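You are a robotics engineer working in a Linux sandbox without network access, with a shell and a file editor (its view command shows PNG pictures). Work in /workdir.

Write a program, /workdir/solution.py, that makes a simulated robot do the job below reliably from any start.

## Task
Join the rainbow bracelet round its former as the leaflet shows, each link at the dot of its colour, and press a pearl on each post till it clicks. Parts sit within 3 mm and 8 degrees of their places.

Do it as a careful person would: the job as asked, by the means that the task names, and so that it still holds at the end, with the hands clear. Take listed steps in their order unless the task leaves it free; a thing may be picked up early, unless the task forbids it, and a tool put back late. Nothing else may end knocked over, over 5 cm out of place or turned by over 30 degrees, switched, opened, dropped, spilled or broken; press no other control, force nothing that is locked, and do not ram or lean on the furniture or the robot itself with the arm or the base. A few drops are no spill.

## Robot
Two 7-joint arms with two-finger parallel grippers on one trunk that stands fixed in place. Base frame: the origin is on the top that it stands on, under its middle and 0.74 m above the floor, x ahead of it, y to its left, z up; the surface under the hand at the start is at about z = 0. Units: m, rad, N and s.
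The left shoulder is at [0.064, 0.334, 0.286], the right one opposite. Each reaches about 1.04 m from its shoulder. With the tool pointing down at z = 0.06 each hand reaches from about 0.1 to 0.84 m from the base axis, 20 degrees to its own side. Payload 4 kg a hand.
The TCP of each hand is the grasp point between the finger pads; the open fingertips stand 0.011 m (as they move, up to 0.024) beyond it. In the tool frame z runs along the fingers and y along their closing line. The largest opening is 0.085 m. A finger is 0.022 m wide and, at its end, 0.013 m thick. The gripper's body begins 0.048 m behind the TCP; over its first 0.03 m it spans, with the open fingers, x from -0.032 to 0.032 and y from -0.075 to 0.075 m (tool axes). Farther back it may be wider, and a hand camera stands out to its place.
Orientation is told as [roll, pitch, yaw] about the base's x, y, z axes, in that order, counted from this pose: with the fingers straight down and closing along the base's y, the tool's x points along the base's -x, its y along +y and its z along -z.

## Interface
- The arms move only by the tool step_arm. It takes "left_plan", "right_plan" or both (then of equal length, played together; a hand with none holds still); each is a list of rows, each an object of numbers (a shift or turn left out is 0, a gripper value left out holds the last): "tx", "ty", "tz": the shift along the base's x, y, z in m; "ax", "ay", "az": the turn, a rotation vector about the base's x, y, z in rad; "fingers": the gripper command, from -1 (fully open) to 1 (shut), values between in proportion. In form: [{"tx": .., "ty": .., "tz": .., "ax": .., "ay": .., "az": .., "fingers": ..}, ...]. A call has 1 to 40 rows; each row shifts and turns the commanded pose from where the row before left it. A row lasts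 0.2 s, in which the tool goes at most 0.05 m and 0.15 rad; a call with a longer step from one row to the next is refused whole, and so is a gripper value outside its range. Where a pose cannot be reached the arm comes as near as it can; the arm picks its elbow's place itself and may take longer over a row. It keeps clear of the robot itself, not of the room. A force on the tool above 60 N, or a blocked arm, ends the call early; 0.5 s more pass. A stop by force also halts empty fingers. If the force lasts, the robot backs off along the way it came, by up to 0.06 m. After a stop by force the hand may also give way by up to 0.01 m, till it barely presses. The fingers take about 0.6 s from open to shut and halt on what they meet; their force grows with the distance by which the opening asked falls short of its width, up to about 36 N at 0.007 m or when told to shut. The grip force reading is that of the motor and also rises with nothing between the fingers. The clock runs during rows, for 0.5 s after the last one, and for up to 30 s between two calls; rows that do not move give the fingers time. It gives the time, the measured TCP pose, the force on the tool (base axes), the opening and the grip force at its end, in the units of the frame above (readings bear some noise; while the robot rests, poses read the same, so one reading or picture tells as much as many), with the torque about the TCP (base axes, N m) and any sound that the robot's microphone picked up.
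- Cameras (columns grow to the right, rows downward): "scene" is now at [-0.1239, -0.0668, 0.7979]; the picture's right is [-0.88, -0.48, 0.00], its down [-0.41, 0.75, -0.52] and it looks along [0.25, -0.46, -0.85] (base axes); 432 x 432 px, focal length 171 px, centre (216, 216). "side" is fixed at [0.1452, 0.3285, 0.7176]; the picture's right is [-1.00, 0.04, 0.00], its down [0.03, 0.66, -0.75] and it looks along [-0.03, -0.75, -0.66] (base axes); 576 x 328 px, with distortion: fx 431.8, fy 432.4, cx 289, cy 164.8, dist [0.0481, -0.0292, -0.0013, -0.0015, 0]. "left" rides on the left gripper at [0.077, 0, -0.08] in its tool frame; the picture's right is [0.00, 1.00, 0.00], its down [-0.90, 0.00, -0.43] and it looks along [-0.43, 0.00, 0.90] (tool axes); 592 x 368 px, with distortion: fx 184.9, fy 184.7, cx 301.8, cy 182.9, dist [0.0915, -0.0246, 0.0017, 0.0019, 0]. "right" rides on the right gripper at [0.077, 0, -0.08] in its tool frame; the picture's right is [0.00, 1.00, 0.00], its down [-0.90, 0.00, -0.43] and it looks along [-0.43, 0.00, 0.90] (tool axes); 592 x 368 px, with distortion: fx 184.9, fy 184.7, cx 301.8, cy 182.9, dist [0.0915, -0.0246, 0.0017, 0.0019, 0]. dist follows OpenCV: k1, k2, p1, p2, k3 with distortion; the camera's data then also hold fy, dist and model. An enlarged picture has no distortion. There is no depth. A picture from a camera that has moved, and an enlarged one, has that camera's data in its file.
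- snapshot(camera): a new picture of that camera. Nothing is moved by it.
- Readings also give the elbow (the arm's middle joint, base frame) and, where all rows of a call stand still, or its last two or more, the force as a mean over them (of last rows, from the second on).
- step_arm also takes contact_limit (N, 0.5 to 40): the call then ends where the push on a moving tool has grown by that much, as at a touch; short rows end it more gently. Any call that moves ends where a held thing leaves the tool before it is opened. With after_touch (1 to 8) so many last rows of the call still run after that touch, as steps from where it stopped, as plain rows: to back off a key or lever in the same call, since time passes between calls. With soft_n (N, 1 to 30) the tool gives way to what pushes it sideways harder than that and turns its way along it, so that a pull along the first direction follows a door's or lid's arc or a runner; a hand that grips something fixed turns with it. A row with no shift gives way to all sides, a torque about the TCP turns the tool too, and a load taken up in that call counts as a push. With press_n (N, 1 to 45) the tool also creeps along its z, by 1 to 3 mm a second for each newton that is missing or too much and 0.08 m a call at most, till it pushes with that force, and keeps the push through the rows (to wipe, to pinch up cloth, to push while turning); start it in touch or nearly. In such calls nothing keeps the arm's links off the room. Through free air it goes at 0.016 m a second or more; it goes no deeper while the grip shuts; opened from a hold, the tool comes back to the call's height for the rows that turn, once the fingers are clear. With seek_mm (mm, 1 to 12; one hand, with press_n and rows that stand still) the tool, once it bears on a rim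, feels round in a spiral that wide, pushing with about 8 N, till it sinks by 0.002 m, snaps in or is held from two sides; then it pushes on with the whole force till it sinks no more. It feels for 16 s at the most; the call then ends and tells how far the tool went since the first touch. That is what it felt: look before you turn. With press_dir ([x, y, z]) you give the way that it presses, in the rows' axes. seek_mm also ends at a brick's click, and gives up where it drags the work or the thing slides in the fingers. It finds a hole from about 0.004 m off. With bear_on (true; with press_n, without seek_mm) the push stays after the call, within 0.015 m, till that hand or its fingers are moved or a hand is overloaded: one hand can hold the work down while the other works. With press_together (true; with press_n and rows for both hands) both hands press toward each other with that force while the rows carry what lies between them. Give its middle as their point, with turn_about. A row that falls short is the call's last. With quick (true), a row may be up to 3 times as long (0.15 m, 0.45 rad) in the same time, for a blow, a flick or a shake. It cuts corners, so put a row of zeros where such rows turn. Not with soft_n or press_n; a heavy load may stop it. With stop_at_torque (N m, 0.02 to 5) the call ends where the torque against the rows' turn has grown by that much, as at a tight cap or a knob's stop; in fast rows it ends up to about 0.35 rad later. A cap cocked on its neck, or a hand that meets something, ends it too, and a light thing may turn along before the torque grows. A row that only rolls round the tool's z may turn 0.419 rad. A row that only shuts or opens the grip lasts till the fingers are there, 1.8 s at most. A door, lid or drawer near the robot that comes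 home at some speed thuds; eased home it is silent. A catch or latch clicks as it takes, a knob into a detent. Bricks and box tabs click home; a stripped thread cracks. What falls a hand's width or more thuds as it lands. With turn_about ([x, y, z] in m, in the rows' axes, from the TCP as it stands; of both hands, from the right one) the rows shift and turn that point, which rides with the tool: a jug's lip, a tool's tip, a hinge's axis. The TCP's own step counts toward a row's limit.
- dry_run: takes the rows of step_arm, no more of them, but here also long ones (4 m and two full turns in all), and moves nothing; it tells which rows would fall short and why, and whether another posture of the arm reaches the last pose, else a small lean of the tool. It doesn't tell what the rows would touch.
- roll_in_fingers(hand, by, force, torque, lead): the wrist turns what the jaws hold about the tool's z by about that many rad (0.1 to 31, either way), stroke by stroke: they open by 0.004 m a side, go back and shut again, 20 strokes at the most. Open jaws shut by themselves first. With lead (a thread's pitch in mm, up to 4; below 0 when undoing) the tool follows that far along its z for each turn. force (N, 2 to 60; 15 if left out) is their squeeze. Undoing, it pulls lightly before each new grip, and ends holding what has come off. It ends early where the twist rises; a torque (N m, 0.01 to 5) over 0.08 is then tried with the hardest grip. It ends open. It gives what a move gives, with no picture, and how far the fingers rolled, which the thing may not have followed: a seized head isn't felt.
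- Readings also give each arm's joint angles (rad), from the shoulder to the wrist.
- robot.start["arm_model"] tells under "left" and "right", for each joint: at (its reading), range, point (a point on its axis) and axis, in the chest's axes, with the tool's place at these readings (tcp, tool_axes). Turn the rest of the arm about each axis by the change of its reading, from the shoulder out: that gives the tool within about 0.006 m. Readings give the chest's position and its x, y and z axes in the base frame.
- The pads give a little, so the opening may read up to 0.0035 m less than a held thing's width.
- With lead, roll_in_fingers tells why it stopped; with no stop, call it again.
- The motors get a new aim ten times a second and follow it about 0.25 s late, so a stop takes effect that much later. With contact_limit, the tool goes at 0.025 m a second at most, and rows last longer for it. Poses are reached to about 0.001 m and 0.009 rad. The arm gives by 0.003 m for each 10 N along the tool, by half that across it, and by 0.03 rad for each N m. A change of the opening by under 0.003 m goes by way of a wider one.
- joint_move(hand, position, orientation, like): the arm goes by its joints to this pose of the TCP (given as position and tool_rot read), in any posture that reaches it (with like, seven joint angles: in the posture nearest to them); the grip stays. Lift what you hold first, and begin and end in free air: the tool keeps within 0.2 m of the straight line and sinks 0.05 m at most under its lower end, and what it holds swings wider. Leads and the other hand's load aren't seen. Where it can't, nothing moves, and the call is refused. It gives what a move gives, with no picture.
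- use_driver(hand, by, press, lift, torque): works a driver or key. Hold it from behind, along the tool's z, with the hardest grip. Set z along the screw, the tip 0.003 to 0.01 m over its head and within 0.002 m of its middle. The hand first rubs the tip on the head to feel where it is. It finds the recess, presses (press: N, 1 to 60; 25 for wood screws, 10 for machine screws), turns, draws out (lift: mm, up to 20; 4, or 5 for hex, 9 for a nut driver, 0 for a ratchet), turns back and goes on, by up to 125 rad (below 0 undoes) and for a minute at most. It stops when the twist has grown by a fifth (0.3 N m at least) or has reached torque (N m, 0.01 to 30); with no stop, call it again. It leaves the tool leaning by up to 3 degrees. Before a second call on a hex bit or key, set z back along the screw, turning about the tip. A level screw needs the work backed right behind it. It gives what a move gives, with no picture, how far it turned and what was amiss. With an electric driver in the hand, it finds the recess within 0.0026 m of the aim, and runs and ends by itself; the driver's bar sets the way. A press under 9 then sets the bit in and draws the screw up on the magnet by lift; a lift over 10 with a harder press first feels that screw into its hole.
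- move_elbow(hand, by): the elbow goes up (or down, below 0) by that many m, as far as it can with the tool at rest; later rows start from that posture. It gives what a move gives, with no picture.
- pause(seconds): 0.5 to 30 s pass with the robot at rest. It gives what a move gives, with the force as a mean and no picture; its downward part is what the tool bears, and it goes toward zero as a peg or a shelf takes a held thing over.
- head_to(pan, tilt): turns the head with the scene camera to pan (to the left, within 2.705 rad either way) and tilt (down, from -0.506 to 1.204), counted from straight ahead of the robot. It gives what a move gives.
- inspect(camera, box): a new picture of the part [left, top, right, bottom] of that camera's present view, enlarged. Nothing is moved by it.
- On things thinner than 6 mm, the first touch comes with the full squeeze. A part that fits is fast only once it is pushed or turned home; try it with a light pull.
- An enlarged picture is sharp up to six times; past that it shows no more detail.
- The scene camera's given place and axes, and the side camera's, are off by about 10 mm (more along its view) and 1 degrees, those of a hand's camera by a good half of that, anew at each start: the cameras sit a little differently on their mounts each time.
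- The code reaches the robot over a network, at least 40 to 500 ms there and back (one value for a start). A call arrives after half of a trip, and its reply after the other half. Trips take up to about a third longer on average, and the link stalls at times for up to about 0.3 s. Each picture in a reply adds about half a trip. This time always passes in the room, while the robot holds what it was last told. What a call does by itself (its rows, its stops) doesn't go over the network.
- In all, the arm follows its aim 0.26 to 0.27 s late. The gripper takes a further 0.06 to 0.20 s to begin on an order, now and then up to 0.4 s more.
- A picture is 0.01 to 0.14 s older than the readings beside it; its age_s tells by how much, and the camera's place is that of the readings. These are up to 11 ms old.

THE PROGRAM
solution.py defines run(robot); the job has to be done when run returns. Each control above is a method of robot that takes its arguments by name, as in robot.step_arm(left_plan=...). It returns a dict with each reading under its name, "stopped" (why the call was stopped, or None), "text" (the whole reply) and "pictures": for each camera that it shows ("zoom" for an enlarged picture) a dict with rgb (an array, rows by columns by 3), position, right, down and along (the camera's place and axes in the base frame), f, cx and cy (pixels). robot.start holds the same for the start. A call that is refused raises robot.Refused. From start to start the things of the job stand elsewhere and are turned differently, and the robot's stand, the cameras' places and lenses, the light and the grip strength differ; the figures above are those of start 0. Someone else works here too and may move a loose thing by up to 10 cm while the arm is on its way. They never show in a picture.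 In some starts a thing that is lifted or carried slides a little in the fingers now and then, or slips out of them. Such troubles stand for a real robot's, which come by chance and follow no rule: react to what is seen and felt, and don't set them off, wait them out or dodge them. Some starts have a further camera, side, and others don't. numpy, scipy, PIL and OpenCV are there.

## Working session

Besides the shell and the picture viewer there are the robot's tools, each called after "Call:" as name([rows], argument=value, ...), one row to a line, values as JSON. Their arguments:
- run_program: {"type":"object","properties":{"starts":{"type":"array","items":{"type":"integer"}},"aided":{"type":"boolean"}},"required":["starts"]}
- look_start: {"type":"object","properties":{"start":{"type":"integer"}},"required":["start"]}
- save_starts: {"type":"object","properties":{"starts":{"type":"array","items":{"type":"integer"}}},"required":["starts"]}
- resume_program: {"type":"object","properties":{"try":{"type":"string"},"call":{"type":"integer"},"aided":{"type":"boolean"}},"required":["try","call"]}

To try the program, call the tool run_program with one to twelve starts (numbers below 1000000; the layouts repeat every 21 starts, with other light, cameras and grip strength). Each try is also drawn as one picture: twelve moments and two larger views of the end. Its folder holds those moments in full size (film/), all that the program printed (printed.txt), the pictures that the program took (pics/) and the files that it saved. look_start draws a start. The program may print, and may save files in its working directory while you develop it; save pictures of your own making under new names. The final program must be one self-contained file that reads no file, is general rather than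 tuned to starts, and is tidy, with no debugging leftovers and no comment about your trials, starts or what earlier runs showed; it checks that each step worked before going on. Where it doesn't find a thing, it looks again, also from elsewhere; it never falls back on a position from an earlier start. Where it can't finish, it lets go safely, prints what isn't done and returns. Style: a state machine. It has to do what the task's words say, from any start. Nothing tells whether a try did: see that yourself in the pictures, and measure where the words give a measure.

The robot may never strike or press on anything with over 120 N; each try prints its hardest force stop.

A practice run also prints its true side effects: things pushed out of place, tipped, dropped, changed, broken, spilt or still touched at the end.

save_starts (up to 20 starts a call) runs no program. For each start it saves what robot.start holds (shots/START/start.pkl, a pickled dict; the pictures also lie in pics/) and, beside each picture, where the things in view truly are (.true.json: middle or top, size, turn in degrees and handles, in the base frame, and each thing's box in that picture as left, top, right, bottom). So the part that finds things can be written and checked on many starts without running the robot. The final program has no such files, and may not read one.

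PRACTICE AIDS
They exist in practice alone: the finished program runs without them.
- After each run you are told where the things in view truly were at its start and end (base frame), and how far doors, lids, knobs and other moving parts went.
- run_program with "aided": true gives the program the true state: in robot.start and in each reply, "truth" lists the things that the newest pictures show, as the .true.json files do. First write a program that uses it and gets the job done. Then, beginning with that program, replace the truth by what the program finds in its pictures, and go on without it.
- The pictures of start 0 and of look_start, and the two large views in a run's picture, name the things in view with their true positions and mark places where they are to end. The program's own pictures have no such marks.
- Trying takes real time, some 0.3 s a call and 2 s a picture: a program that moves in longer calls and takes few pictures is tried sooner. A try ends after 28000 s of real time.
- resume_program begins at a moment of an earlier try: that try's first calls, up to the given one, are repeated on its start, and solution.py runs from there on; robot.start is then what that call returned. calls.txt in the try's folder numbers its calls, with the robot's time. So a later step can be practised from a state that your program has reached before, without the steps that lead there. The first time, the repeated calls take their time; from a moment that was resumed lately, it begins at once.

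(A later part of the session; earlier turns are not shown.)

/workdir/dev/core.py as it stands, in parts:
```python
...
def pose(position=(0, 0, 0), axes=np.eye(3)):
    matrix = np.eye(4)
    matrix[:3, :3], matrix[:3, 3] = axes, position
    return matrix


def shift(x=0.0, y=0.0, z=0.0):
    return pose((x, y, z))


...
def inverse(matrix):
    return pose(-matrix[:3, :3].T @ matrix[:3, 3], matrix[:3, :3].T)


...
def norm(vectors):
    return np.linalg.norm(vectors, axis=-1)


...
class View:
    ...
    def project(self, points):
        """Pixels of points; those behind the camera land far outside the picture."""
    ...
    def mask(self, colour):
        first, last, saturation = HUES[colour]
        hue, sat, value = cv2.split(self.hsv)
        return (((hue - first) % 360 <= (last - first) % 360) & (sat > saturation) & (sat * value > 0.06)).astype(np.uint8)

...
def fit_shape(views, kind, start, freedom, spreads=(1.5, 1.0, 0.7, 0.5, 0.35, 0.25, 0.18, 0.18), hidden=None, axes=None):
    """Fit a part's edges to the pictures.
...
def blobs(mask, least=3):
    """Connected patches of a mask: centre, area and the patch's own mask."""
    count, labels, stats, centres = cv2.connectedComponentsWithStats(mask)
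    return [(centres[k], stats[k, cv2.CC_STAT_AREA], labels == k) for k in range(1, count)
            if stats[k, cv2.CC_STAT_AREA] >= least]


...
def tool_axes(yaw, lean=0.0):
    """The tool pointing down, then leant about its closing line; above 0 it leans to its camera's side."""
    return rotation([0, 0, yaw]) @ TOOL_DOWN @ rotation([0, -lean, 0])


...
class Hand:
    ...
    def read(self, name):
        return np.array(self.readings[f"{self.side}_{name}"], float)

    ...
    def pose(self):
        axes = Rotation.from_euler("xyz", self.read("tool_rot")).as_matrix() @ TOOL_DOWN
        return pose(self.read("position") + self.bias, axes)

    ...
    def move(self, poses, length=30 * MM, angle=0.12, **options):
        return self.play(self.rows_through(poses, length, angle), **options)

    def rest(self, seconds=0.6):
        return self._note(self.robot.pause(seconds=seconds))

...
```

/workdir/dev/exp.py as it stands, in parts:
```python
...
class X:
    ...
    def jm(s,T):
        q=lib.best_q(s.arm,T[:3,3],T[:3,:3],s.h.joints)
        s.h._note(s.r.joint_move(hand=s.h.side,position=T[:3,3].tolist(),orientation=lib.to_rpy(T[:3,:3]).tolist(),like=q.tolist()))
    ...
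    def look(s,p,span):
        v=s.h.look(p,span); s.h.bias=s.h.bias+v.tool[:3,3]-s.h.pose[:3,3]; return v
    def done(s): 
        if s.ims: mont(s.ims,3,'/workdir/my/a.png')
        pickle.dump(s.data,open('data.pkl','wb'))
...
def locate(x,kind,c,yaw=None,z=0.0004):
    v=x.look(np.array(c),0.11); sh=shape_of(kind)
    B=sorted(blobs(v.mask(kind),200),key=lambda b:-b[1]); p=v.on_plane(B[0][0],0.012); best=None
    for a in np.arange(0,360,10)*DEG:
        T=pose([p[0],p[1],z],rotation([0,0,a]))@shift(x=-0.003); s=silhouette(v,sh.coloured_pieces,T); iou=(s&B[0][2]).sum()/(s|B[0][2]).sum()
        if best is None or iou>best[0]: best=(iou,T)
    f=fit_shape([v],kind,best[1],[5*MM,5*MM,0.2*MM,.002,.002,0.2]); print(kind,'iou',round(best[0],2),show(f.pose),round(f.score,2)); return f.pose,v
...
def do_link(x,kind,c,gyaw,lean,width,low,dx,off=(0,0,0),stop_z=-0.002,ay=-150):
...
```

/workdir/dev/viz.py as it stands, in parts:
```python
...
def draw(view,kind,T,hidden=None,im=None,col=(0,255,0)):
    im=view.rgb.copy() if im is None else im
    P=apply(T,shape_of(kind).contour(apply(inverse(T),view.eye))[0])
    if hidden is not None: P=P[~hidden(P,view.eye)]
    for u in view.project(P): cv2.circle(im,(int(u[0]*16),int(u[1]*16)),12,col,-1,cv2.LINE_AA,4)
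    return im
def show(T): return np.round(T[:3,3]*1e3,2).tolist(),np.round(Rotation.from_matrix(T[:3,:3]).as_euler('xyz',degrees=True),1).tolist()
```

```bash
cd /workdir; cat dev/src/20_vision.py
```

```text
# ---------------------------------------------------------------- pictures

class View:
    """A picture with its camera. The mount (shift, rotation vector) corrects the camera's told pose."""

    def __init__(self, picture, mount=np.zeros(6)):
        self.rgb = np.ascontiguousarray(picture["rgb"])
        self.height, self.width = self.rgb.shape[:2]
        left, _, right = np.linalg.svd(np.array([picture["right"], picture["down"], picture["along"]]).T)
        self.told = pose(picture["position"], left @ right)
        self.focal = np.array([picture["f"], picture.get("fy") or picture["f"]])
        self.centre = np.array([picture["cx"], picture["cy"]]) - 0.5
        self.distortion = np.zeros(5) if picture.get("dist") is None else np.array(picture["dist"], float)
        self._hsv = self._gradients = None
        self.remount(mount)

    def remount(self, mount):
        self.camera = self.told @ pose(mount[:3], rotation(mount[3:]))
        self.eye = self.camera[:3, 3]

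    def project(self, points):
        """Pixels of points; those behind the camera land far outside the picture."""
        local = (np.asarray(points) - self.eye) @ self.camera[:3, :3]
        ahead = local[..., 2] > 0.3 * norm(local)
        depth = np.where(ahead, local[..., 2], 1.0)
        x, y = local[..., 0] / depth, local[..., 1] / depth
        if self.distortion.any():
            k1, k2, p1, p2, k3 = self.distortion
            r2 = x * x + y * y
            ahead = ahead & (r2 < 4.0)
            gain = 1 + r2 * (k1 + r2 * (k2 + r2 * k3))
            x, y = x * gain + 2 * p1 * x * y + p2 * (r2 + 2 * x * x), y * gain + p1 * (r2 + 2 * y * y) + 2 * p2 * x * y
        return np.where(ahead[..., None], np.stack([x, y], -1) * self.focal + self.centre, -1e4)

    def rays(self, pixels):
        flat = (np.asarray(pixels, float).reshape(-1, 1, 2) - self.centre) / self.focal
        flat = cv2.undistortPoints(flat, np.eye(3), self.distortion).reshape(np.shape(pixels))
        return unit(np.concatenate([flat, np.ones_like(flat[..., :1])], -1)) @ self.camera[:3, :3].T

    def on_plane(self, pixels, z):
        rays = self.rays(pixels)
        return self.eye + rays * ((z - self.eye[2]) / np.minimum(rays[..., 2], -0.02))[..., None]

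    def pixels_per_metre(self, point):
        return self.focal[0] / max((point - self.eye) @ self.camera[:3, 2], 0.02)

    def contains(self, pixels, border=2):
        return ((pixels >= border) & (pixels < np.array([self.width, self.height]) - 1 - border)).all(-1)

    @staticmethod
    def sample(image, pixels):
        pixels = np.asarray(pixels, np.float32)
        if pixels.ndim == 2:
            return View.sample(image, pixels[None])[0]
        return cv2.remap(image, pixels[..., 0], pixels[..., 1], cv2.INTER_LINEAR)

    @property
    def hsv(self):
        if self._hsv is None:
            self._hsv = cv2.cvtColor(cv2.GaussianBlur(self.rgb.astype(np.float32) / 255, (0, 0), 0.6), cv2.COLOR_RGB2HSV)
        return self._hsv

    def mask(self, colour):
        first, last, saturation = HUES[colour]
        hue, sat, value = cv2.split(self.hsv)
        return (((hue - first) % 360 <= (last - first) % 360) & (sat > saturation) & (sat * value > 0.06)).astype(np.uint8)

    def edges(self, pixels, normals, reach):
        """Along each normal: the offsets tried, and the strength (0 to 1) of a like-directed edge at each."""
        if self._gradients is None:
            image = cv2.GaussianBlur(np.log(self.rgb.astype(np.float32) + 40), (0, 0), 1.0)
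            self._gradients = [cv2.Sobel(image, cv2.CV_32F, dx, 1 - dx, scale=1 / 8) for dx in (1, 0)]
        step = 0.5
        offsets = np.arange(-np.ceil(reach / step) - 1, np.ceil(reach / step) + 2) * step
        places = pixels[:, None] + normals[:, None] * offsets[:, None]
        gx, gy = (cv2.remap(g, *places.astype(np.float32).transpose(2, 0, 1), cv2.INTER_CUBIC) for g in self._gradients)
        nx, ny = normals.T[:, :, None, None]
        across, along = norm(gx * nx + gy * ny), norm(gy * nx - gx * ny)
        before, here, after = across[:, :-2], across[:, 1:-1], across[:, 2:]
        peak = (here > before) & (here >= after)
        fine = np.where(peak, 0.5 * (before - after) / np.minimum(before - 2 * here + after, -1e-9), 0)
        aligned = (here ** 2 / (here ** 2 + along[:, 1:-1] ** 2 + 1e-12)) ** 3
        return offsets[1:-1] + step * fine, peak * aligned * here ** 2 / (here ** 2 + 0.045 ** 2), places[:, 1:-1]


def match_edges(view, points, tangents, spread, allowed=None):
    """For model edge points: their pixels, normals, the offset to the nearest edge seen, and its weight."""
    pixels = view.project(points)
    direction = view.project(points + 0.1 * MM * tangents) - pixels
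    normals = unit(direction[:, ::-1] * [1, -1])
    offsets, strength, places = view.edges(pixels, normals, 2.5 * spread)
    if allowed is not None:
        strength = strength * allowed(places)
    likelihood = strength * np.exp(-0.5 * (offsets / spread) ** 2)
    total = likelihood.sum(1)
    sharp = likelihood ** 2
    usable = view.contains(pixels) & (norm(direction) > 0.02 * MM * view.pixels_per_metre(points.mean(0)))
    return pixels, normals, (sharp * offsets).sum(1) / (sharp.sum(1) + 1e-12), usable * total / (total + 0.25), usable


Fit = namedtuple("Fit", "pose score")


def fit_shape(views, kind, start, freedom, spreads=(1.5, 1.0, 0.7, 0.5, 0.35, 0.25, 0.18, 0.18), hidden=None, axes=None):
    """Fit a part's edges to the pictures.

    freedom: how far the part may be from start, as three shifts and three turns along axes (base axes
    if left out). hidden(points, eye) tells which points something else covers. The score is the share
    of the part's edges that are seen where the fitted pose puts them.
    """
    shape, current, axes = shape_of(kind), start.copy(), np.eye(3) if axes is None else axes
    stiffness = np.diag(1 / np.asarray(freedom, float)) @ np.kron(np.eye(2), axes.T)
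    nearby = [None if kind == "pearl" else cv2.dilate(view.mask(kind), np.ones((7, 7), np.uint8)).astype(np.float32)
              for view in views]
    score = 0.0
    for spread in spreads:
        outlines = []
        for view in views:
            points, tangents, coloured = shape.contour(apply(inverse(current), view.eye))
            keep = np.ones(len(points), bool) if hidden is None else ~hidden(apply(current, points), view.eye)
            outlines.append((points[keep], tangents[keep], coloured[keep]))
        for _ in range(2):
            middle = apply(current, shape.middle)
            drift = np.r_[middle - apply(start, shape.middle), difference(start, current)[1]]
            rows, wanted, found, sought = [stiffness], [-stiffness @ drift], 0.0, 0
            for view, near, (points, tangents, coloured) in zip(views, nearby, outlines):
                if len(points) < 6:
                    continue
                points = apply(current, points)
                width = max(spread * MM * view.pixels_per_metre(middle), 0.9)
                allowed = None if near is None else (
                    lambda places: np.where(coloured[:, None], 0.15 + 0.85 * View.sample(near, places), 1.0))
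                pixels, normals, offsets, weights, usable = match_edges(view, points, tangents @ current[:3, :3].T, width, allowed)
                slope = np.stack([((view.project(points + 0.1 * MM * axis) - pixels) * normals).sum(1)
                                  for axis in np.eye(3)], 1) / (0.1 * MM)
                scale = np.sqrt(weights) / (1.5 * width)
                rows.append(np.hstack([slope, np.cross(points - middle, slope)]) * scale[:, None])
                wanted.append(offsets * scale)
                found, sought = found + weights.sum() / 0.8, sought + usable.sum()
            step = np.linalg.lstsq(np.vstack(rows), np.concatenate(wanted), rcond=None)[0]
            current = shift(*(middle + step[:3])) @ turn(*step[3:]) @ shift(*-middle) @ current
            score = found / max(sought, 20)
    return Fit(current, score)


def silhouette(view, pieces, part_pose):
    image = np.zeros((view.height, view.width), np.uint8)
    pixels = np.round(view.project(apply(part_pose, np.concatenate(pieces))) * 4).astype(np.int32)
    for corners in np.split(pixels, np.cumsum([len(piece) for piece in pieces])[:-1]):
        cv2.fillConvexPoly(image, cv2.convexHull(corners), 1, shift=2)
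    return image


def blobs(mask, least=3):
    """Connected patches of a mask: centre, area and the patch's own mask."""
    count, labels, stats, centres = cv2.connectedComponentsWithStats(mask)
    return [(centres[k], stats[k, cv2.CC_STAT_AREA], labels == k) for k in range(1, count)
            if stats[k, cv2.CC_STAT_AREA] >= least]


def plane_area(view, pixel, z):
    """The area of the level plane z that one pixel covers."""
    a, b, c = view.on_plane(pixel + np.array([[0, 0], [1, 0], [0, 1]]), z)
    return norm(np.cross(b - a, c - a))


# ---------------------------------------------------------------- the former

def find_former(view, z=DISC_HEIGHT):
    """The former's pose from its coloured dots, with the pixels of those seen; None if it isn't seen."""
    spots = []
    for index, colour in enumerate(RING_COLOURS):
        for centre, area, _ in blobs(view.mask(colour), 6):
            if 0.4 < area * plane_area(view, centre, z) / (np.pi * DOT_RADIUS ** 2) < 1.7:
                spots.append((index, centre, view.on_plane(centre, z)))
    wood, best, best_count = view.mask("wood").astype(np.float32), None, 2
    model = dot_places(np.eye(4))
    for (i, _, a), (j, _, b) in itertools.combinations(spots, 2):
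        if i == j or abs(norm(b - a) / norm(model[j] - model[i]) - 1) > 0.15:
            continue
        guess = turn(z=bearing(b - a) - bearing(model[j] - model[i]))
        guess[:3, 3] = (a + b) / 2 - apply(guess, (model[i] + model[j]) / 2)
        places = dot_places(guess)
        seen = {k: centre for k, centre, place in spots if norm(place - places[k]) < 7 * MM}
        face = apply(guess, polar(DOT_RING, (30 + 60 * np.arange(6)) * DEG + 12 * DEG))
        if len(seen) > best_count and View.sample(wood, view.project(np.vstack([face, guess[:3, 3]]))).mean() > 0.4:
            best, best_count = (guess, seen), len(seen)
    return best


def calibrate(sightings, former):
    """The camera's mount and the former's pose from (view, dots seen) pairs, and the misfit in pixels."""
    def unpack(x):
        for view, _ in sightings:
            view.remount(x[:6])
        return pose(x[6:9], rotation([0, 0, x[9]]))

    def prior(x):
        return 0.3 * np.r_[x[:3] / (6 * MM), x[3:6] / (0.7 * DEG), (x[8] - DISC_HEIGHT) / (3 * MM)]

    def centre_misfit(x):
        places = dot_places(unpack(x))
        return np.concatenate([view.project(places[k]) - pixel for view, dots in sightings for k, pixel in dots.items()] + [prior(x)])

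    def rim_misfit(x, targets):
        points = apply(unpack(x), rims)
        return np.concatenate([((view.project(points) - pixels) * normals).sum(1) * weights
                               for (view, _), (pixels, normals, weights) in zip(sightings, targets)] + [prior(x)])

    angles = np.arange(24) * 15 * DEG
    rims = (dot_places(np.eye(4))[:, None] + polar(DOT_RADIUS, angles)).reshape(-1, 3)
    tangents = np.tile(polar(1.0, angles + 90 * DEG), (6, 1))
    x = np.r_[np.zeros(6), former[:3, 3], bearing(former[:3, 0])]
    x = least_squares(centre_misfit, x, loss="soft_l1", f_scale=0.5, x_scale=0.01).x
    for spread in (2.0, 1.2):
        former, targets = unpack(x), []
        for view, dots in sightings:
            pixels, normals, offsets, weights, _ = match_edges(view, apply(former, rims), tangents @ former[:3, :3].T, spread)
            targets.append((pixels + normals * offsets[:, None], normals, (weights > 0.4) & np.repeat([k in dots for k in range(6)], 24)))
        solution = least_squares(rim_misfit, x, args=(targets,), loss="cauchy", f_scale=0.4, x_scale=0.01)
        x = solution.x
    return x[:6], unpack(x), np.median(np.abs(solution.fun[solution.fun != 0]))
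```

```bash
cd /workdir; cat dev/exp.py dev/lib.py dev/viz.py dev/mont.py dev/build.py; cat solution.py
```

```text
import sys,pickle; sys.path.insert(0,'/workdir/dev')
from viz import *
import lib
class X:
    def __init__(s,robot,start=8,side='left'):
        st=pickle.load(open(f'/workdir/shots/{start}/start.pkl','rb')); rd=dict(robot.start)
        robot.start=dict(robot.start); robot.start['pictures']=st['pictures']
        s.r=robot; s.h=Hand(robot,side,rd); s.h.mount,s.F=pickle.load(open('/workdir/dev/cal8b.pkl','rb')); s.arm=lib.Arm(st['arm_model'][side]); s.ims=[]; s.data=[]
    def jm(s,T):
        q=lib.best_q(s.arm,T[:3,3],T[:3,:3],s.h.joints)
        s.h._note(s.r.joint_move(hand=s.h.side,position=T[:3,3].tolist(),orientation=lib.to_rpy(T[:3,:3]).tolist(),like=q.tolist()))
    def err(s,T): d,w=difference(T,s.h.pose); return np.round(d*1e3,1).tolist(),np.round(w*1e3).tolist()
    def adjust(s,T,tol=0.3*MM,n=6):
        for i in range(n):
            s.h.play(s.h.rows_through([T],0.02,0.1)+[{},{}]); print('   adj',s.err(T))
            d,w=difference(T,s.h.pose)
            if norm(d[:2])<tol and abs(d[2])<2*tol and norm(w)<0.01: break
    def rep(s,tag,r=None):
        r=s.h.readings; print(tag,r[s.h.side+'_position'],r[s.h.side+'_ft_force'],'open',r[s.h.side+'_opening'],r[s.h.side+'_gripper_force'],'stop',r['stopped'],[l for l in r['text'].split('\n') if not l.startswith(('left_','right_','chest','head','time','left joints','right joints'))] if tag[0]=='!' else '')
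    def look(s,p,span):
        v=s.h.look(p,span); s.h.bias=s.h.bias+v.tool[:3,3]-s.h.pose[:3,3]; return v
    def done(s): 
        if s.ims: mont(s.ims,3,'/workdir/my/a.png')
        pickle.dump(s.data,open('data.pkl','wb'))
def grasp(yaw,lean,width,low,dx=0):
    """tool pose in part frame with the pad's lowest corner at x=dx, z=low"""
    R=tool_axes(yaw,lean); c=np.array([np.sign(lean)*PAD_HALF_WIDTH,0,tip_reach(width)])
    return pose(np.array([0,0,low])+dx*rotation([0,0,yaw])@[-1,0,0]-R@c,R)
def locate(x,kind,c,yaw=None,z=0.0004):
    v=x.look(np.array(c),0.11); sh=shape_of(kind)
    B=sorted(blobs(v.mask(kind),200),key=lambda b:-b[1]); p=v.on_plane(B[0][0],0.012); best=None
    for a in np.arange(0,360,10)*DEG:
        T=pose([p[0],p[1],z],rotation([0,0,a]))@shift(x=-0.003); s=silhouette(v,sh.coloured_pieces,T); iou=(s&B[0][2]).sum()/(s|B[0][2]).sum()
        if best is None or iou>best[0]: best=(iou,T)
    f=fit_shape([v],kind,best[1],[5*MM,5*MM,0.2*MM,.002,.002,0.2]); print(kind,'iou',round(best[0],2),show(f.pose),round(f.score,2)); return f.pose,v
def inhand(x,kind,held,opening):
    h=x.h; T=h.pose@held; v=x.look(apply(T,shape_of(kind).middle),0.06 if kind!='pearl' else 0.02); T=v.tool@held; cov=finger_cover(v.tool,opening)
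    f=fit_shape([v],kind,T,[1.5*MM,1*MM,1.5*MM,3*DEG,5*DEG,3*DEG],hidden=cov,axes=v.tool[:3,:3]); print(' in hand',show(inverse(T)@f.pose),round(f.score,2))
    x.ims.append(draw(v,kind,f.pose,cov)); x.data.append((kind,v.rgb,v.told,v.focal,v.centre,opening,held)); return inverse(v.tool)@f.pose
def do_link(x,kind,c,gyaw,lean,width,low,dx,off=(0,0,0),stop_z=-0.002,ay=-150):
    h=x.h; h.set_opening(width+0.014)
    T=pose([c[0],c[1],0.11],tool_axes(ay*DEG,-10*DEG)); x.jm(T); h.rest()
    P,v=locate(x,kind,c); G=grasp(gyaw*DEG,lean*DEG,width,low,dx)
    x.jm(shift(z=0.06)@P@G); h.rest(); P,v=locate(x,kind,P[:3,3]); x.ims.append(draw(v,kind,P))
    h.move([P@G]); x.adjust(P@G,0.5*MM,3); h.set_opening(0); h.rest(); x.rep('!grip'); held=inverse(h.pose)@P
    h.move([shift(z=0.05)@P@G]); h.rest(); held=inhand(x,kind,held,h.opening)
    S=seat_of(x.F,kind)@shift(*off[:2],0)@turn(z=off[2]); up=0.003 if kind in POST_COLOURS else 0.0185
    h.move([shift(z=0.04)@S@inverse(held)]); h.move([shift(z=up+0.003)@S@inverse(held)]); h.rest(); held=inhand(x,kind,held,h.opening)
    x.adjust(shift(z=up+0.002)@S@inverse(held))
    r=h.move([shift(z=stop_z)@S@inverse(held)],length=0.7*MM,contact_limit=6); x.rep('!down'); print('  at',x.err(S@inverse(held))); h.rest(); x.rep('!rest'); print('  at',x.err(S@inverse(held)))
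    inhand(x,kind,held,h.opening)
    h.set_opening(width+0.012); x.rep('!open'); h.move([shift(z=0.04)@h.pose]); h.rest()
    S=seat_of(x.F,kind); v=x.look(S[:3,3]+[0,0,0.01],0.07); f=fit_shape([v],kind,S,[3*MM]*3+[5*DEG]*3); print('placed',show(inverse(S)@f.pose),round(f.score,2)); x.ims.append(draw(v,kind,f.pose))
    h.move([shift(z=0.08)@h.pose])
import numpy as np, cv2, pickle, time
from scipy.spatial.transform import Rotation as Rot
R0=np.diag([-1.,1.,-1.])
def rv(v): return Rot.from_rotvec(v).as_matrix()
def logR(R): return Rot.from_matrix(R).as_rotvec()
def Rz(a): return rv([0,0,a])
def from_rpy(r): return Rot.from_euler('xyz',r).as_matrix()@R0
def to_rpy(R): return Rot.from_matrix(R@R0.T).as_euler('xyz')
def tool(yaw,lean=0.,roll=0.):
    """yaw of the tool; lean about closing axis (+: body moves to the tool's +x (camera) side)"""
    return Rz(yaw)@R0@rv([0,-lean,0])@rv([roll,0,0])
class Arm:
    def __init__(s,m,chest=np.array([0,0,0.2858])):
        s.at=np.array(m['at']); s.rng=np.array(m['range']); s.P=np.array(m['point'])+chest
        s.A=np.array(m['axis']); s.A/=np.linalg.norm(s.A,axis=1)[:,None]
        s.tcp=np.array(m['tcp'])+chest; s.R=np.array(m['tool_axes']).T
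    def fk(s,q):
        R=np.eye(3); t=np.zeros(3); P=[];A=[];F=[]
        for i in range(7):
            p=R@s.P[i]+t; a=R@s.A[i]; P.append(p);A.append(a)
            Q=rv(a*(q[i]-s.at[i])); R=Q@R; t=Q@(t-p)+p; F.append((R,t))
        return R@s.tcp+t,R@s.R,np.array(P),np.array(A),F
class Bot:
    def __init__(s,robot):
        s.r=robot; s.last=robot.start; s.log=[]
    def pose(s,h): return np.array(s.last[h+'_position']),from_rpy(s.last[h+'_tool_rot'])
    def q(s,h): return np.array(s.last[h+'_joint angles'])
    def rows(s,p0,R0_,p1,R1,dl=0.04,da=0.13):
        d=np.array(p1)-p0; w=logR(R1@R0_.T); n=int(max(1,np.ceil(np.linalg.norm(d)/dl),np.ceil(np.linalg.norm(w)/da)))
        return [dict(tx=d[0]/n,ty=d[1]/n,tz=d[2]/n,ax=w[0]/n,ay=w[1]/n,az=w[2]/n) for _ in range(n)]
    def step(s,h,rows,**k):
        r=s.r.step_arm(**{h+'_plan':rows},**k); s.last=r; return r
    def go(s,h,p,R=None,dl=0.04,da=0.13,fingers=None,**k):
        p0,R_=s.pose(h); R=R_ if R is None else R
        rows=s.rows(p0,R_,p,R,dl,da)
        if fingers is not None:
            for x in rows: x['fingers']=fingers
        while rows:
            r=s.step(h,rows[:40],**k); rows=rows[40:]
            if r['stopped']: break
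        p1,R1=s.pose(h)
        print('go',h,np.round(p,4),'err',np.round((p1-p)*1e3,1),np.round(logR(R1@R.T),3),'q',r[h+'_joint angles'],'stop',r['stopped'])
        return r
    def jm(s,h,p,R,like=None):
        k={} if like is None else dict(like=[float(x) for x in like])
        r=s.r.joint_move(hand=h,position=[float(x) for x in p],orientation=[float(x) for x in to_rpy(R)],**k); s.last=r
        print('jm',h,np.round(p,4),r[h+'_position'],'q',r[h+'_joint angles'],r['stopped']); return r
    def dry(s,h,poses):
        p0,R_=s.pose(h); rows=[]
        for p,R in poses:
            rows+=s.rows(p0,R_,p,R,9,9); p0,R_=np.array(p),R
        return s.r.dry_run(**{h+'_plan':rows})['text']
    def zoom(s,cam,pic,X,z=6):
        u,v=project(pic,np.array([X]))[0]; H,W=pic['rgb'].shape[:2]; w,h=W/z/2,H/z/2
        u=np.clip(u,w,W-w); v=np.clip(v,h,H-h)
        return s.r.inspect(camera=cam,box=[float(u-w),float(v-h),float(u+w),float(v+h)])['pictures']['zoom']
def project(pic,X):
    R=np.array([pic['right'],pic['down'],pic['along']]); c=(np.asarray(X)-pic['position'])@R.T
    x,y=c[:,0]/c[:,2],c[:,1]/c[:,2]
    if pic.get('dist') is not None:
        k1,k2,p1,p2,k3=pic['dist']; r2=x*x+y*y; g=1+k1*r2+k2*r2*r2+k3*r2**3
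        x,y=x*g+2*p1*x*y+p2*(r2+2*x*x),y*g+p1*(r2+2*y*y)+2*p2*x*y
    return np.stack([pic['f']*x+pic['cx'],pic.get('fy',pic['f'])*y+pic['cy']],1)

def skew(a):
    K=np.zeros(a.shape[:-1]+(3,3)); K[...,0,1]=-a[...,2];K[...,0,2]=a[...,1];K[...,1,0]=a[...,2];K[...,1,2]=-a[...,0];K[...,2,0]=-a[...,1];K[...,2,1]=a[...,0]; return K
def bfk(s,q):
    N=len(q); R=np.broadcast_to(np.eye(3),(N,3,3)); t=np.zeros((N,3)); P=np.zeros((N,7,3)); A=np.zeros((N,7,3))
    for i in range(7):
        K=skew(s.A[i]); d=(q[:,i]-s.at[i])[:,None,None]
        Q=np.eye(3)+np.sin(d)*K+(1-np.cos(d))*(K@K)
        P[:,i]=R@s.P[i]+t; A[:,i]=R@s.A[i]
        R=R@Q; t=P[:,i]-R@s.P[i]
    return R@s.tcp+t,R@s.R,P,A
def bik(s,p,R,q,it=60,m=0.03):
    q=q.copy()
    for k in range(it):
        x,Rx,P,A=bfk(s,q)
        e=np.concatenate([p-x,0.3*Rot.from_matrix(R@Rx.transpose(0,2,1)).as_rotvec()],1)
        J=np.concatenate([np.cross(A,x[:,None]-P),0.3*A],2).transpose(0,2,1)
        dq=(J.transpose(0,2,1)@np.linalg.solve(J@J.transpose(0,2,1)+1e-4*np.eye(6),e[...,None]))[...,0]
        dq*=np.minimum(1,0.5/(np.abs(dq).max(1,keepdims=True)+1e-9))
        q=np.clip(q+dq,s.rng[:,0]+m,s.rng[:,1]-m)
    return q,np.linalg.norm(e,axis=1)<3e-4,P
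def best_q(s,p,R,q0=None,n=200):
    g=np.random.default_rng(0); q=g.uniform(s.rng[:,0],s.rng[:,1],(n,7))
    q,ok,P=bik(s,np.array(p),R,q); q,P=q[ok],P[ok]
    if not len(q): return None
    mg=np.minimum(q-s.rng[:,0],s.rng[:,1]-q)
    c=-3*P[:,3,2]+np.maximum(0,0.7-mg).sum(1)
    if q0 is not None: c+=0.05*np.abs(q-q0).sum(1)
    return q[np.argmin(c)]
import json,glob
def load_pics(run,kind='zoom'):
    out=[]
    for f in sorted(glob.glob(f'/workdir/runs/{run}/pics/*_{kind}.png')):
        d=json.load(open(f[:-3]+'json')); d={k:(np.array(v) if isinstance(v,list) else v) for k,v in d.items()}
        d['rgb']=cv2.imread(f)[:,:,::-1].copy(); d['file']=f; out.append(d)
    return out
from core import *
from mont import mont
def draw(view,kind,T,hidden=None,im=None,col=(0,255,0)):
    im=view.rgb.copy() if im is None else im
    P=apply(T,shape_of(kind).contour(apply(inverse(T),view.eye))[0])
    if hidden is not None: P=P[~hidden(P,view.eye)]
    for u in view.project(P): cv2.circle(im,(int(u[0]*16),int(u[1]*16)),12,col,-1,cv2.LINE_AA,4)
    return im
def show(T): return np.round(T[:3,3]*1e3,2).tolist(),np.round(Rotation.from_matrix(T[:3,:3]).as_euler('xyz',degrees=True),1).tolist()
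import cv2,numpy as np,pickle,sys
def mont(ims,cols,out,scale=1.0):
    ims=[cv2.resize(i,None,fx=scale,fy=scale,interpolation=cv2.INTER_AREA if scale<1 else cv2.INTER_CUBIC) for i in ims]
    H=max(i.shape[0] for i in ims); W=max(i.shape[1] for i in ims); rows=(len(ims)+cols-1)//cols
    M=np.zeros((rows*H,cols*W,3),np.uint8)
    for k,i in enumerate(ims): M[k//cols*H:k//cols*H+i.shape[0],k%cols*W:k%cols*W+i.shape[1]]=i
    cv2.imwrite(out,M[:,:,::-1])
if __name__=='__main__':
    p=pickle.load(open(sys.argv[1],'rb'))
    if len(sys.argv)>4: p=[p[i] for i in eval(sys.argv[4])]
    mont([x['rgb'] for x in p],int(sys.argv[2]),'/workdir/my/a.png',float(sys.argv[3]))
import glob,sys
src=''.join(open(f).read() for f in sorted(glob.glob('/workdir/dev/src/*.py')))
open('/workdir/dev/core.py','w').write(src)
if 'final' in sys.argv: open('/workdir/solution.py','w').write(src)
import sys; sys.path.insert(0,'/workdir/dev')
from exp import *
def run(robot):
    x=X(robot); h=x.h
    robot.step_arm(right_plan=[dict(ty=-0.04)]*8)
    try:
        do_link(x,'blue',[0.43,0.175,0.01],0,-30,0.041,0.013,-0.006)
        do_link(x,'yellow',[0.315,-0.125,0.01],0,0,0.012,0.009,0.0,ay=0) if False else do_link(x,'yellow',[0.315,-0.125,0.01],90,0.01,0.012,0.009,0.011,ay=-90)
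    finally: x.done()
```

View /workdir/start0/pics/000_side.png

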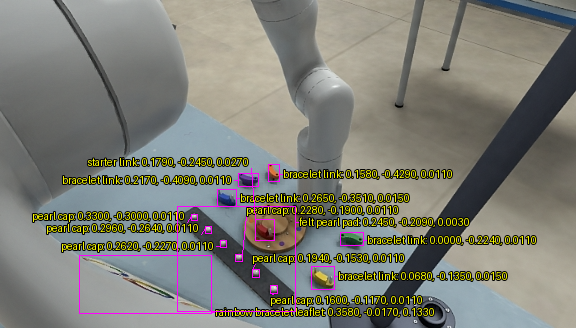

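View /workdir/start0/pics/000_scene.png

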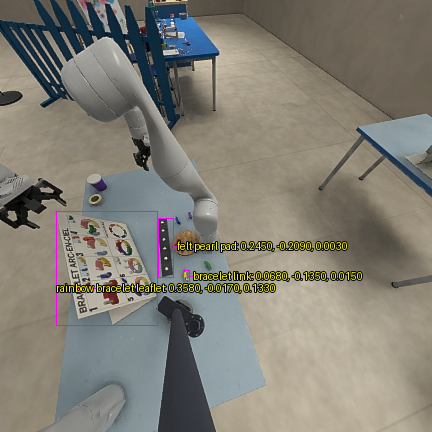

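```bash
cd /workdir; cat tools_lay.py; python3 tools_lay.py; cat shots/0/pics/*side.true.json | head -c 3500; ls shots/0 shots/0/pics; ls runs/013_start8; cat runs/013_start8/calls.txt | cut -c1-160
```

```text
import json,glob,pickle
for i in [20,21,22,29,33,41,50]:
    try: s=pickle.load(open(f'shots/{i}/start.pkl','rb'))
    except: continue
    t=json.load(open(f'shots/{i}/pics/000_scene.true.json'))['things']
    print(i,list(s['pictures'].keys()),'L',s['left_position'],'R',s['right_position'],'head',s['head pan, tilt'], 'chest', s['chest position'])
    print('   base',s['arm_model']['left']['point'][0],s['arm_model']['right']['point'][0], s['pictures']['scene']['position'], s['pictures']['scene']['f'],s['pictures']['right']['f'],s['pictures']['right']['rgb'].shape)
    for x in t:
        if x['name']!='pearl cap': print('     ',x['name'],x['centre'],x['size'],x['yaw'])
20 ['scene', 'right', 'left', 'side'] L [0.4566, -0.0553, 0.3622] R [0.5003, -0.5625, 0.2926] head [-0.721, 1.054] chest [-0.0, -0.0001, 0.2859]
   base [0.06, 0.33, -0.1283] [0.06, -0.33, -0.1283] [-0.1047 -0.0486  0.7958] 217.9 184.9 (368, 592, 3)
      bracelet link [0.206, -0.489, 0.011] [0.017, 0.048, 0.021] 32.0
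      bracelet link [0.132, -0.195, 0.015] [0.017, 0.048, 0.029] 55.0
      bracelet link [-0.005, -0.222, 0.011] [0.017, 0.048, 0.021] -115.0
      bracelet link [0.304, -0.385, 0.015] [0.017, 0.048, 0.029] 95.0
      bracelet link [0.424, -0.474, 0.011] [0.017, 0.048, 0.021] 45.0
      rainbow bracelet leaflet [0.45, -0.151, 0.133] [0.42, 0.193, 0.265] -53.0
      sealed paste pot [0.813, -0.389, 0.042] [0.075, 0.075, 0.083] -45.0
      felt pearl pad [0.295, -0.248, 0.003] [0.31, 0.05, 0.005] -43.0
21 ['scene', 'right', 'left', 'side'] L [0.4579, -0.0421, 0.3622] R [0.4481, -0.5542, 0.2561] head [-0.651, 1.031] chest [0.0001, -0.0001, 0.2859]
   base [0.06, 0.33, -0.1283] [0.06, -0.33, -0.1283] [-0.1    -0.0457  0.7975] 224.3 184.9 (368, 592, 3)
      bracelet link [0.158, -0.429, 0.011] [0.017, 0.048, 0.021] 25.0
      bracelet link [0.068, -0.135, 0.015] [0.017, 0.048, 0.029] 50.0
      bracelet link [0.0, -0.224, 0.011] [0.017, 0.048, 0.021] -110.0
      bracelet link [0.265, -0.351, 0.015] [0.017, 0.048, 0.029] 58.0
      bracelet link [0.217, -0.409, 0.011] [0.017, 0.048, 0.021] 68.0
      rainbow bracelet leaflet [0.358, -0.017, 0.133] [0.42, 0.193, 0.265] -28.0
      felt pearl pad [0.245, -0.209, 0.003] [0.31, 0.05, 0.005] -47.0
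22 ['scene', 'right', 'left', 'side'] L [0.4597, -0.0134, 0.3619] R [0.4351, -0.6234, 0.272] head [-0.393, 1.127] chest [-0.0, -0.0, 0.2859]
   base [0.06, 0.33, -0.1283] [0.06, -0.33, -0.1283] [-0.0975 -0.0259  0.7906] 167.5 184.9 (368, 592, 3)
      bracelet link [0.169, -0.389, 0.011] [0.017, 0.048, 0.021] 9.0
      bracelet link [0.074, -0.12, 0.015] [0.017, 0.048, 0.029] 90.0
      bracelet link [0.035, -0.235, 0.011] [0.017, 0.048, 0.021] -133.0
      bracelet link [0.251, -0.315, 0.015] [0.017, 0.048, 0.029] 83.0
      bracelet link [0.261, -0.399, 0.011] [0.017, 0.048, 0.021] 50.0
      rainbow bracelet leaflet [0.312, 0.043, 0.133] [0.42, 0.193, 0.265] -31.0
29 ['scene', 'right', 'left', 'side'] L [0.3858, 0.2505, 0.3069] R [0.4483, -0.1016, 0.3068] head [0.155, 1.021] chest [0.0001, 0.0001, 0.2857]
   base [0.06, 0.33, -0.1283] [0.06, -0.33, -0.1283] [-0.0846  0.0117  0.7983] 206.1 184.9 (368, 592, 3)
      bracelet link [0.457, 0.209, 0.011] [0.017, 0.048, 0.021] 178.0
      bracelet link [0.315, -0.125, 0.015] [0.017, 0.048, 0.029] -179.0
      bracelet link [0.401, -0.165, 0.011] [0.017, 0.048, 0.021] 24.0
      bracelet link [0.406, 0.191, 0.015] [0.017, 0.048, 0.029] -137.0
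      bracelet link [0.423, 0.285, 0.011] [0.017, 0.048, 0.021] -145.0
      starter link [0.396, 0.05, 0.027] [0.017, 0.048, 0.029] -180.0
      felt pearl pad [0.315, 0.086, 0.003] [0.31, 0.05, 0.005] 91.0
      rainbow bracelet leaflet [0.169, -0.023, 0.133] [0.42, 0.193, 0.265] 89.0
33 ['scene', 'right', 'left', 'side'] L [0.4587, -0.0334, 0.3618] R [0.4822, -0.5198, 0.2674] head [-0.846, 1.176] chest [-0.0001, 0.0, 0.2859]
   base [0.06, 0.33, -0.1283] [0.06, -0.33, -0.1283] [-0.1179 -0.0475  0.7874] 202.2 184.9 (368, 592, 3)
      bracelet link [0.222, -0.489, 0.011] [0.017, 0.048, 0.021] 50.0
      bracelet link [0.116, -0.152, 0.015] [0.017, 0.048, 0.029] 72.0
      bracelet link [0.11, -0.214, 0.011] [0.017, 0.048, 0.021] -135.0
      bracelet link [0.101, -0.43, 0.015] [0.017, 0.048, 0.029] 83.0
      bracelet link [0.327, -0.564, 0.011] [0.017, 0.048, 0.021] 64.0
      rainbow bracelet leaflet [0.392, -0.081, 0.133] [0.42, 0.193, 0.265] -40.0
      felt pearl pad [0.312, -0.324, 0.003] [0.31, 0.05, 0.005] -58.0
      sealed paste pot [0.813, -0.389, 0.042] [0.075, 0.075, 0.083] -45.0
      masking tape roll [0.757, -0.304, 0.012] [0.068, 0.065, 0.024] -45.0
      starter link [0.179, -0.316, 0.027] [0.017, 0.048, 0.029] 45.0
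41 ['scene', 'right', 'left', 'side'] L [0.4578, -0.0431, 0.3619] R [0.409, -0.6184, 0.3014] head [-0.686, 1.117] chest [-0.0001, 0.0001, 0.2857]
   base [0.06, 0.33, -0.1283] [0.06, -0.33, -0.1283] [-0.1069 -0.0435  0.791 ] 200.1 184.9 (368, 592, 3)
      bracelet link [0.206, -0.489, 0.011] [0.017, 0.048, 0.021] 32.0
      bracelet link [0.132, -0.195, 0.015] [0.017, 0.048, 0.029] 56.0
      bracelet link [-0.005, -0.222, 0.011] [0.017, 0.048, 0.021] -115.0
      bracelet link [0.304, -0.384, 0.015] [0.017, 0.048, 0.029] 95.0
      bracelet link [0.424, -0.474, 0.011] [0.017, 0.048, 0.021] 45.0
      rainbow bracelet leaflet [0.451, -0.151, 0.133] [0.42, 0.193, 0.265] -53.0
      felt pearl pad [0.295, -0.248, 0.003] [0.31, 0.05, 0.005] -43.0
50 ['scene', 'right', 'left', 'side'] L [0.5014, 0.354, 0.261] R [0.4576, -0.0442, 0.2697] head [-0.009, 1.056] chest [-0.0001, -0.0001, 0.2857]
   base [0.06, 0.33, -0.1283] [0.06, -0.33, -0.1283] [-8.650e-02 -6.000e-04  7.956e-01] 167.4 184.9 (368, 592, 3)
      bracelet link [0.457, 0.209, 0.011] [0.017, 0.048, 0.021] 178.0
      bracelet link [0.315, -0.125, 0.015] [0.017, 0.048, 0.029] -179.0
      bracelet link [0.401, -0.165, 0.011] [0.017, 0.048, 0.021] 24.0
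      bracelet link [0.406, 0.191, 0.015] [0.017, 0.048, 0.029] -137.0
      bracelet link [0.423, 0.285, 0.011] [0.017, 0.048, 0.021] -145.0
      starter link [0.396, 0.05, 0.027] [0.017, 0.048, 0.029] -180.0
      felt pearl pad [0.315, 0.086, 0.003] [0.31, 0.05, 0.005] 91.0
      rainbow bracelet leaflet [0.169, -0.023, 0.133] [0.42, 0.193, 0.265] 89.0
{"time_s": 0.0, "things": [{"name": "bracelet link", "centre": [0.158, -0.429, 0.011], "size": [0.017, 0.048, 0.021], "yaw": 25.0, "tilt": 0, "foot_top_z": [0.0, 0.021], "box": [268, 164, 279, 181]}, {"name": "bracelet link", "centre": [0.068, -0.135, 0.015], "size": [0.017, 0.048, 0.029], "yaw": 50.0, "tilt": 0, "foot_top_z": [0.0, 0.029], "box": [311, 266, 334, 289]}, {"name": "bracelet link", "centre": [0.0, -0.224, 0.011], "size": [0.017, 0.048, 0.021], "yaw": -110.0, "tilt": 0, "foot_top_z": [0.0, 0.021], "box": [340, 232, 363, 245]}, {"name": "bracelet link", "centre": [0.265, -0.351, 0.015], "size": [0.017, 0.048, 0.029], "yaw": 58.0, "tilt": 0, "foot_top_z": [0.0, 0.029], "box": [217, 189, 236, 206]}, {"name": "bracelet link", "centre": [0.217, -0.409, 0.011], "size": [0.017, 0.048, 0.021], "yaw": 68.0, "tilt": 0, "foot_top_z": [0.0, 0.021], "box": [238, 173, 258, 186]}, {"name": "pearl cap", "centre": [0.16, -0.117, 0.011], "size": [0.013, 0.013, 0.011], "yaw": -47.0, "tilt": 0, "foot_top_z": [0.005, 0.016], "box": [270, 285, 277, 293]}, {"name": "pearl cap", "centre": [0.194, -0.153, 0.011], "size": [0.013, 0.013, 0.011], "yaw": -47.0, "tilt": 0, "foot_top_z": [0.005, 0.016], "box": [252, 269, 259, 277]}, {"name": "pearl cap", "centre": [0.228, -0.19, 0.011], "size": [0.013, 0.013, 0.011], "yaw": -47.0, "tilt": 0, "foot_top_z": [0.005, 0.016], "box": [235, 254, 242, 261]}, {"name": "pearl cap", "centre": [0.262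, -0.227, 0.011], "size": [0.013, 0.013, 0.011], "yaw": -47.0, "tilt": 0, "foot_top_z": [0.005, 0.016], "box": [220, 240, 226, 247]}, {"name": "pearl cap", "centre": [0.296, -0.264, 0.011], "size": [0.013, 0.013, 0.011], "yaw": -47.0, "tilt": 0, "foot_top_z": [0.005, 0.016], "box": [205, 226, 211, 233]}, {"name": "pearl cap", "centre": [0.33, -0.3, 0.011], "size": [0.013, 0.013, 0.011], "yaw": -47.0, "tilt": 0, "foot_top_z": [0.005, 0.016], "box": [191, 214, 197, 220]}, {"name": "rainbow bracelet leaflet", "centre": [0.358, -0.017, 0.133], "size": [0.42, 0.193, 0.265], "yaw": -28.0, "tilt": 0, "foot_top_z": [0.0, 0.265], "box": [79, 255, 211, 313]}, {"name": "felt pearl pad", "centre": [0.245, -0.209, 0.003], "size": [0.31, 0.05, 0.005], "yaw": -47.0, "tilt": 0, "foot_top_z": [0.0, 0.005], "box": [177, 206, 295, 311]}, {"name": "starter link", "centre": [0.179, -0.245, 0.027], "size": [0.017, 0.048, 0.029], "yaw": 45.0, "tilt": 0, "foot_top_z": [0.012, 0.041], "box": [255, 219, 274, 240]}]}shots/0:
pics
start.pkl

shots/0/pics:
000_left.json
000_left.png
000_left.true.json
000_right.json
000_right.png
000_right.true.json
000_scene.json
000_scene.png
000_scene.true.json
000_side.json
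000_side.png
000_side.true.json
calls.txt
data.pkl
film
film.png
pics
printed.txt
solution.py
1 6.0 s step_arm
2 7.8 s step_arm
3 14.0 s joint_move
4 15.6 s pause
5 16.1 s inspect
6 21.4 s joint_move
7 23.0 s pause
8 23.5 s inspect
9 25.6 s step_arm
10 27.2 s step_arm
11 28.9 s step_arm
12 30.6 s step_arm
13 32.4 s step_arm
14 34.0 s pause
15 35.4 s step_arm
16 37.0 s pause
17 37.5 s inspect
18 41.4 s step_arm
19 42.9 s step_arm
20 44.5 s pause
21 45.0 s inspect
22 47.1 s step_arm
23 48.7 s step_arm
24 50.4 s step_arm
25 53.5 s step_arm
26 55.2 s pause
27 55.7 s inspect
28 57.8 s step_arm
29 59.2 s step_arm
30 61.0 s pause
31 61.5 s inspect
32 63.5 s step_arm
33 65.4 s step_arm
34 68.7 s joint_move
35 70.3 s pause
36 70.8 s inspect
37 74.0 s joint_move
38 75.7 s pause
39 76.2 s inspect
40 78.6 s step_arm
41 80.3 s step_arm
42 82.1 s step_arm
43 83.8 s step_arm
44 85.2 s step_arm
45 86.8 s pause
46 88.2 s step_arm
47 89.8 s pause
48 90.4 s inspect
49 95.9 s step_arm
50 97.4 s step_arm
51 99.0 s pause
52 99.5 s inspect
53 101.7 s step_arm
54 103.4 s step_arm
55 106.6 s step_arm
56 108.2 s pause
57 108.7 s inspect
58 110.8 s step_arm
59 112.8 s step_arm
60 114.5 s pause
61 114.9 s inspect
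62 117.0 s step_arm
```

```bash
cd /workdir; python3 - <<'E'
import re
s=open('dev/exp.py').read()
s=s.replace("B=sorted(blobs(v.mask(kind),200),key=lambda b:-b[1]);","B=sorted(blobs(v.mask(kind),400),key=lambda b:norm(b[0]-v.project(np.array(c))));")
s=s.replace("T=pose([c[0],c[1],0.11],tool_axes(ay*DEG,-10*DEG)); x.jm(T); h.rest()","T=pose([c[0],c[1],0.11],tool_axes(ay*DEG,-25*DEG)); x.jm(T); h.rest()")
s=s.replace("    x.jm(shift(z=0.06)@P@G); h.rest(); P,v=locate(x,kind,P[:3,3]); x.ims.append(draw(v,kind,P))","    x.jm(shift(z=0.06)@P@G); h.rest(); v=x.look(P[:3,3],0.08); f=fit_shape([v],kind,P,[5*MM,5*MM,0.2*MM,.002,.002,0.2]); P=f.pose; print(show(P),f.score); x.ims.append(draw(v,kind,P)); assert f.score>0.45")
s=s.replace("h.move([shift(z=0.04)@S@inverse(held)]); h.move","x.jm(shift(z=0.08)@S@inverse(held)); h.move")
open('dev/exp.py','w').write(s)
E
cat > solution.py <<'E'
import sys; sys.path.insert(0,'/workdir/dev')
from exp import *
def run(robot):
    x=X(robot); h=x.h
    try:
        do_link(x,'yellow',[0.315,-0.125,0.01],180,-30,0.041,0.014,-0.003,ay=0)
        do_link(x,'orange',[0.457,0.209,0.01],180,-30,0.048,0.0135,0.0,ay=0,stop_z=0.0075)
        do_link(x,'green',[0.401,-0.165,0.01],90,-20,0.014,0.009,-0.006,ay=90)
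    finally: x.done()
E
```

```text
(no output)
```

Call:
resume_program(try="013_start8", call=33)

```text
start 8: the program crashed; ended at 185 s after 51 calls; force stops 0; side effects: lb orange is still touched; picture: runs/014_start8/film.png
truly, at the start (base frame, m): bracelet link middle [0.457, 0.209, 0.011], turned 178.0 degrees; bracelet link middle [0.315, -0.125, 0.015], turned -179.0 degrees; bracelet link middle [0.401, -0.165, 0.011], turned 24.0 degrees; bracelet link middle [0.406, 0.191, 0.015], turned -137.0 degrees; bracelet link middle [0.423, 0.285, 0.011], turned -145.0 degrees; pearl cap middle [0.317, -0.039, 0.011], turned 91.0 degrees; pearl cap middle [0.316, 0.011, 0.011], turned 91.0 degrees; pearl cap middle [0.315, 0.061, 0.011], turned 91.0 degrees; pearl cap middle [0.314, 0.111, 0.011], turned 91.0 degrees; pearl cap middle [0.313, 0.161, 0.011], turned 91.0 degrees; pearl cap middle [0.312, 0.211, 0.011], turned 91.0 degrees; rainbow bracelet leaflet middle [0.169, -0.023, 0.133], turned 89.0 degrees; starter link middle [0.396, 0.05, 0.027], turned -180.0 degrees; felt pearl pad middle [0.315, 0.086, 0.003], turned 91.0 degrees
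truly, at the end (base frame, m): bracelet link middle [0.456, 0.209, 0.06], turned 179.0 degrees; bracelet link middle [0.447, 0.079, 0.027], turned 60.0 degrees; bracelet link middle [0.401, -0.165, 0.011], turned 24.0 degrees; bracelet link middle [0.447, 0.021, 0.027], turned -60.0 degrees; bracelet link middle [0.423, 0.285, 0.011], turned -145.0 degrees; pearl cap middle [0.317, -0.039, 0.011], turned 91.0 degrees; pearl cap middle [0.316, 0.011, 0.011], turned 91.0 degrees; pearl cap middle [0.315, 0.061, 0.011], turned 91.0 degrees; pearl cap middle [0.314, 0.111, 0.011], turned 91.0 degrees; pearl cap middle [0.313, 0.161, 0.011], turned 91.0 degrees; pearl cap middle [0.312, 0.211, 0.011], turned 91.0 degrees; starter link middle [0.396, 0.05, 0.027], turned -180.0 degrees; felt pearl pad middle [0.315, 0.086, 0.003], turned 91.0 degrees; rainbow bracelet leaflet middle [0.169, -0.023, 0.133], turned 89.0 degrees
)
!grip [0.3216, -0.1253, 0.0389] [-0.5, -0.5, 0.0] open 0.0407 26.2 stop None []
 in hand ([0.18, 0.13, -0.81], [-0.1, -0.0, 0.1]) 0.75
 in hand ([-0.06, 0.11, 0.48], [0.3, 0.1, -0.1]) 0.83
   adj ([0.3, -0.7, 0.2], [-5.0, 5.0, 7.0])
   adj ([-0.3, -0.2, -0.1], [6.0, -1.0, -4.0])
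   adj ([0.5, 0.4, -0.0], [-3.0, -5.0, -4.0])
   adj ([-0.2, 0.3, -0.0], [-3.0, -5.0, 5.0])
   adj ([0.1, 0.6, -0.2], [4.0, 7.0, -3.0])
   adj ([-0.0, 0.4, -0.1], [-4.0, -4.0, 5.0])
!down [0.4437, 0.073, 0.0514] [-1.2, 0.1, 2.7] open 0.0407 25.5 stop None []
  at ([0.5, 0.0, -0.1], [3.0, 6.0, -4.0])
!rest [0.4437, 0.073, 0.0514] [-0.6, -0.1, 2.5] open 0.0407 25.8 stop None []
  at ([0.5, 0.0, -0.1], [3.0, 6.0, -2.0])
 in hand ([-0.21, 0.05, 0.0], [0.1, 0.5, -0.0]) 0.81
!open [0.4436, 0.0729, 0.05] [0.3, -0.3, 0.1] open 0.0525 0.0 stop None []
placed ([0.03, -0.12, -0.08], [0.2, 0.6, 0.3]) 0.87
orange iou 0.71 ([458.92, 209.59, 0.31], [-0.0, 0.0, 178.3]) 0.84
([459.0, 209.56, 0.2], [-0.0, 0.0, 178.2]) 0.820459677277061
   adj ([-0.6, 0.7, 0.6], [-0.0, 2.0, -0.0])
   adj ([0.5, -0.1, -0.6], [-0.0, 2.0, -0.0])
   adj ([0.5, 1.0, 0.4], [-0.0, 2.0, -0.0])
!grip [0.4605, 0.21, 0.0383] [0.7, 0.4, 0.0] open 0.048 25.4 stop None []
 in hand ([-3.26, -0.76, -1.07], [0.5, 9.4, -0.5]) 0.75
Traceback (most recent call last):
  File "solution.py", line 7, in run
    do_link(x,'orange',[0.457,0.209,0.01],180,-30,0.048,0.0135,0.0,ay=0,stop_z=0.0075)
    ~~~~~~~^^^^^^^^^^^^^^^^^^^^^^^^^^^^^^^^^^^^^^^^^^^^^^^^^^^^^^^^^^^^^^^^^^^^^^^^^^^
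  File "/workdir/dev/exp.py", line 48, in do_link
    x.jm(shift(z=0.08)@S@inverse(held)); h.move([shift(z=up+0.003)@S@inverse(held)]); h.rest(); held=inhand(x,kind,held,h.opening)
    ~~~~^^^^^^^^^^^^^^^^^^^^^^^^^^^^^^^
  File "/workdir/dev/exp.py", line 11, in jm
    s.h._note(s.r.joint_move(hand=s.h.side,position=T[:3,3].tolist(),orientation=lib.to_rpy(T[:3,:3]).tolist(),like=q.tolist()))
              ~~~~~~~~~~~~~~^^^^^^^^^^^^^^^^^^^^^^^^^^^^^^^^^^^^^^^^^^^^^^^^^^^^^^^^^^^^^^^^^^^^^^^^^^^^^^^^^^^^^^^^^^^^^^^^^^^
Refused: it found no way there; nothing moved
```

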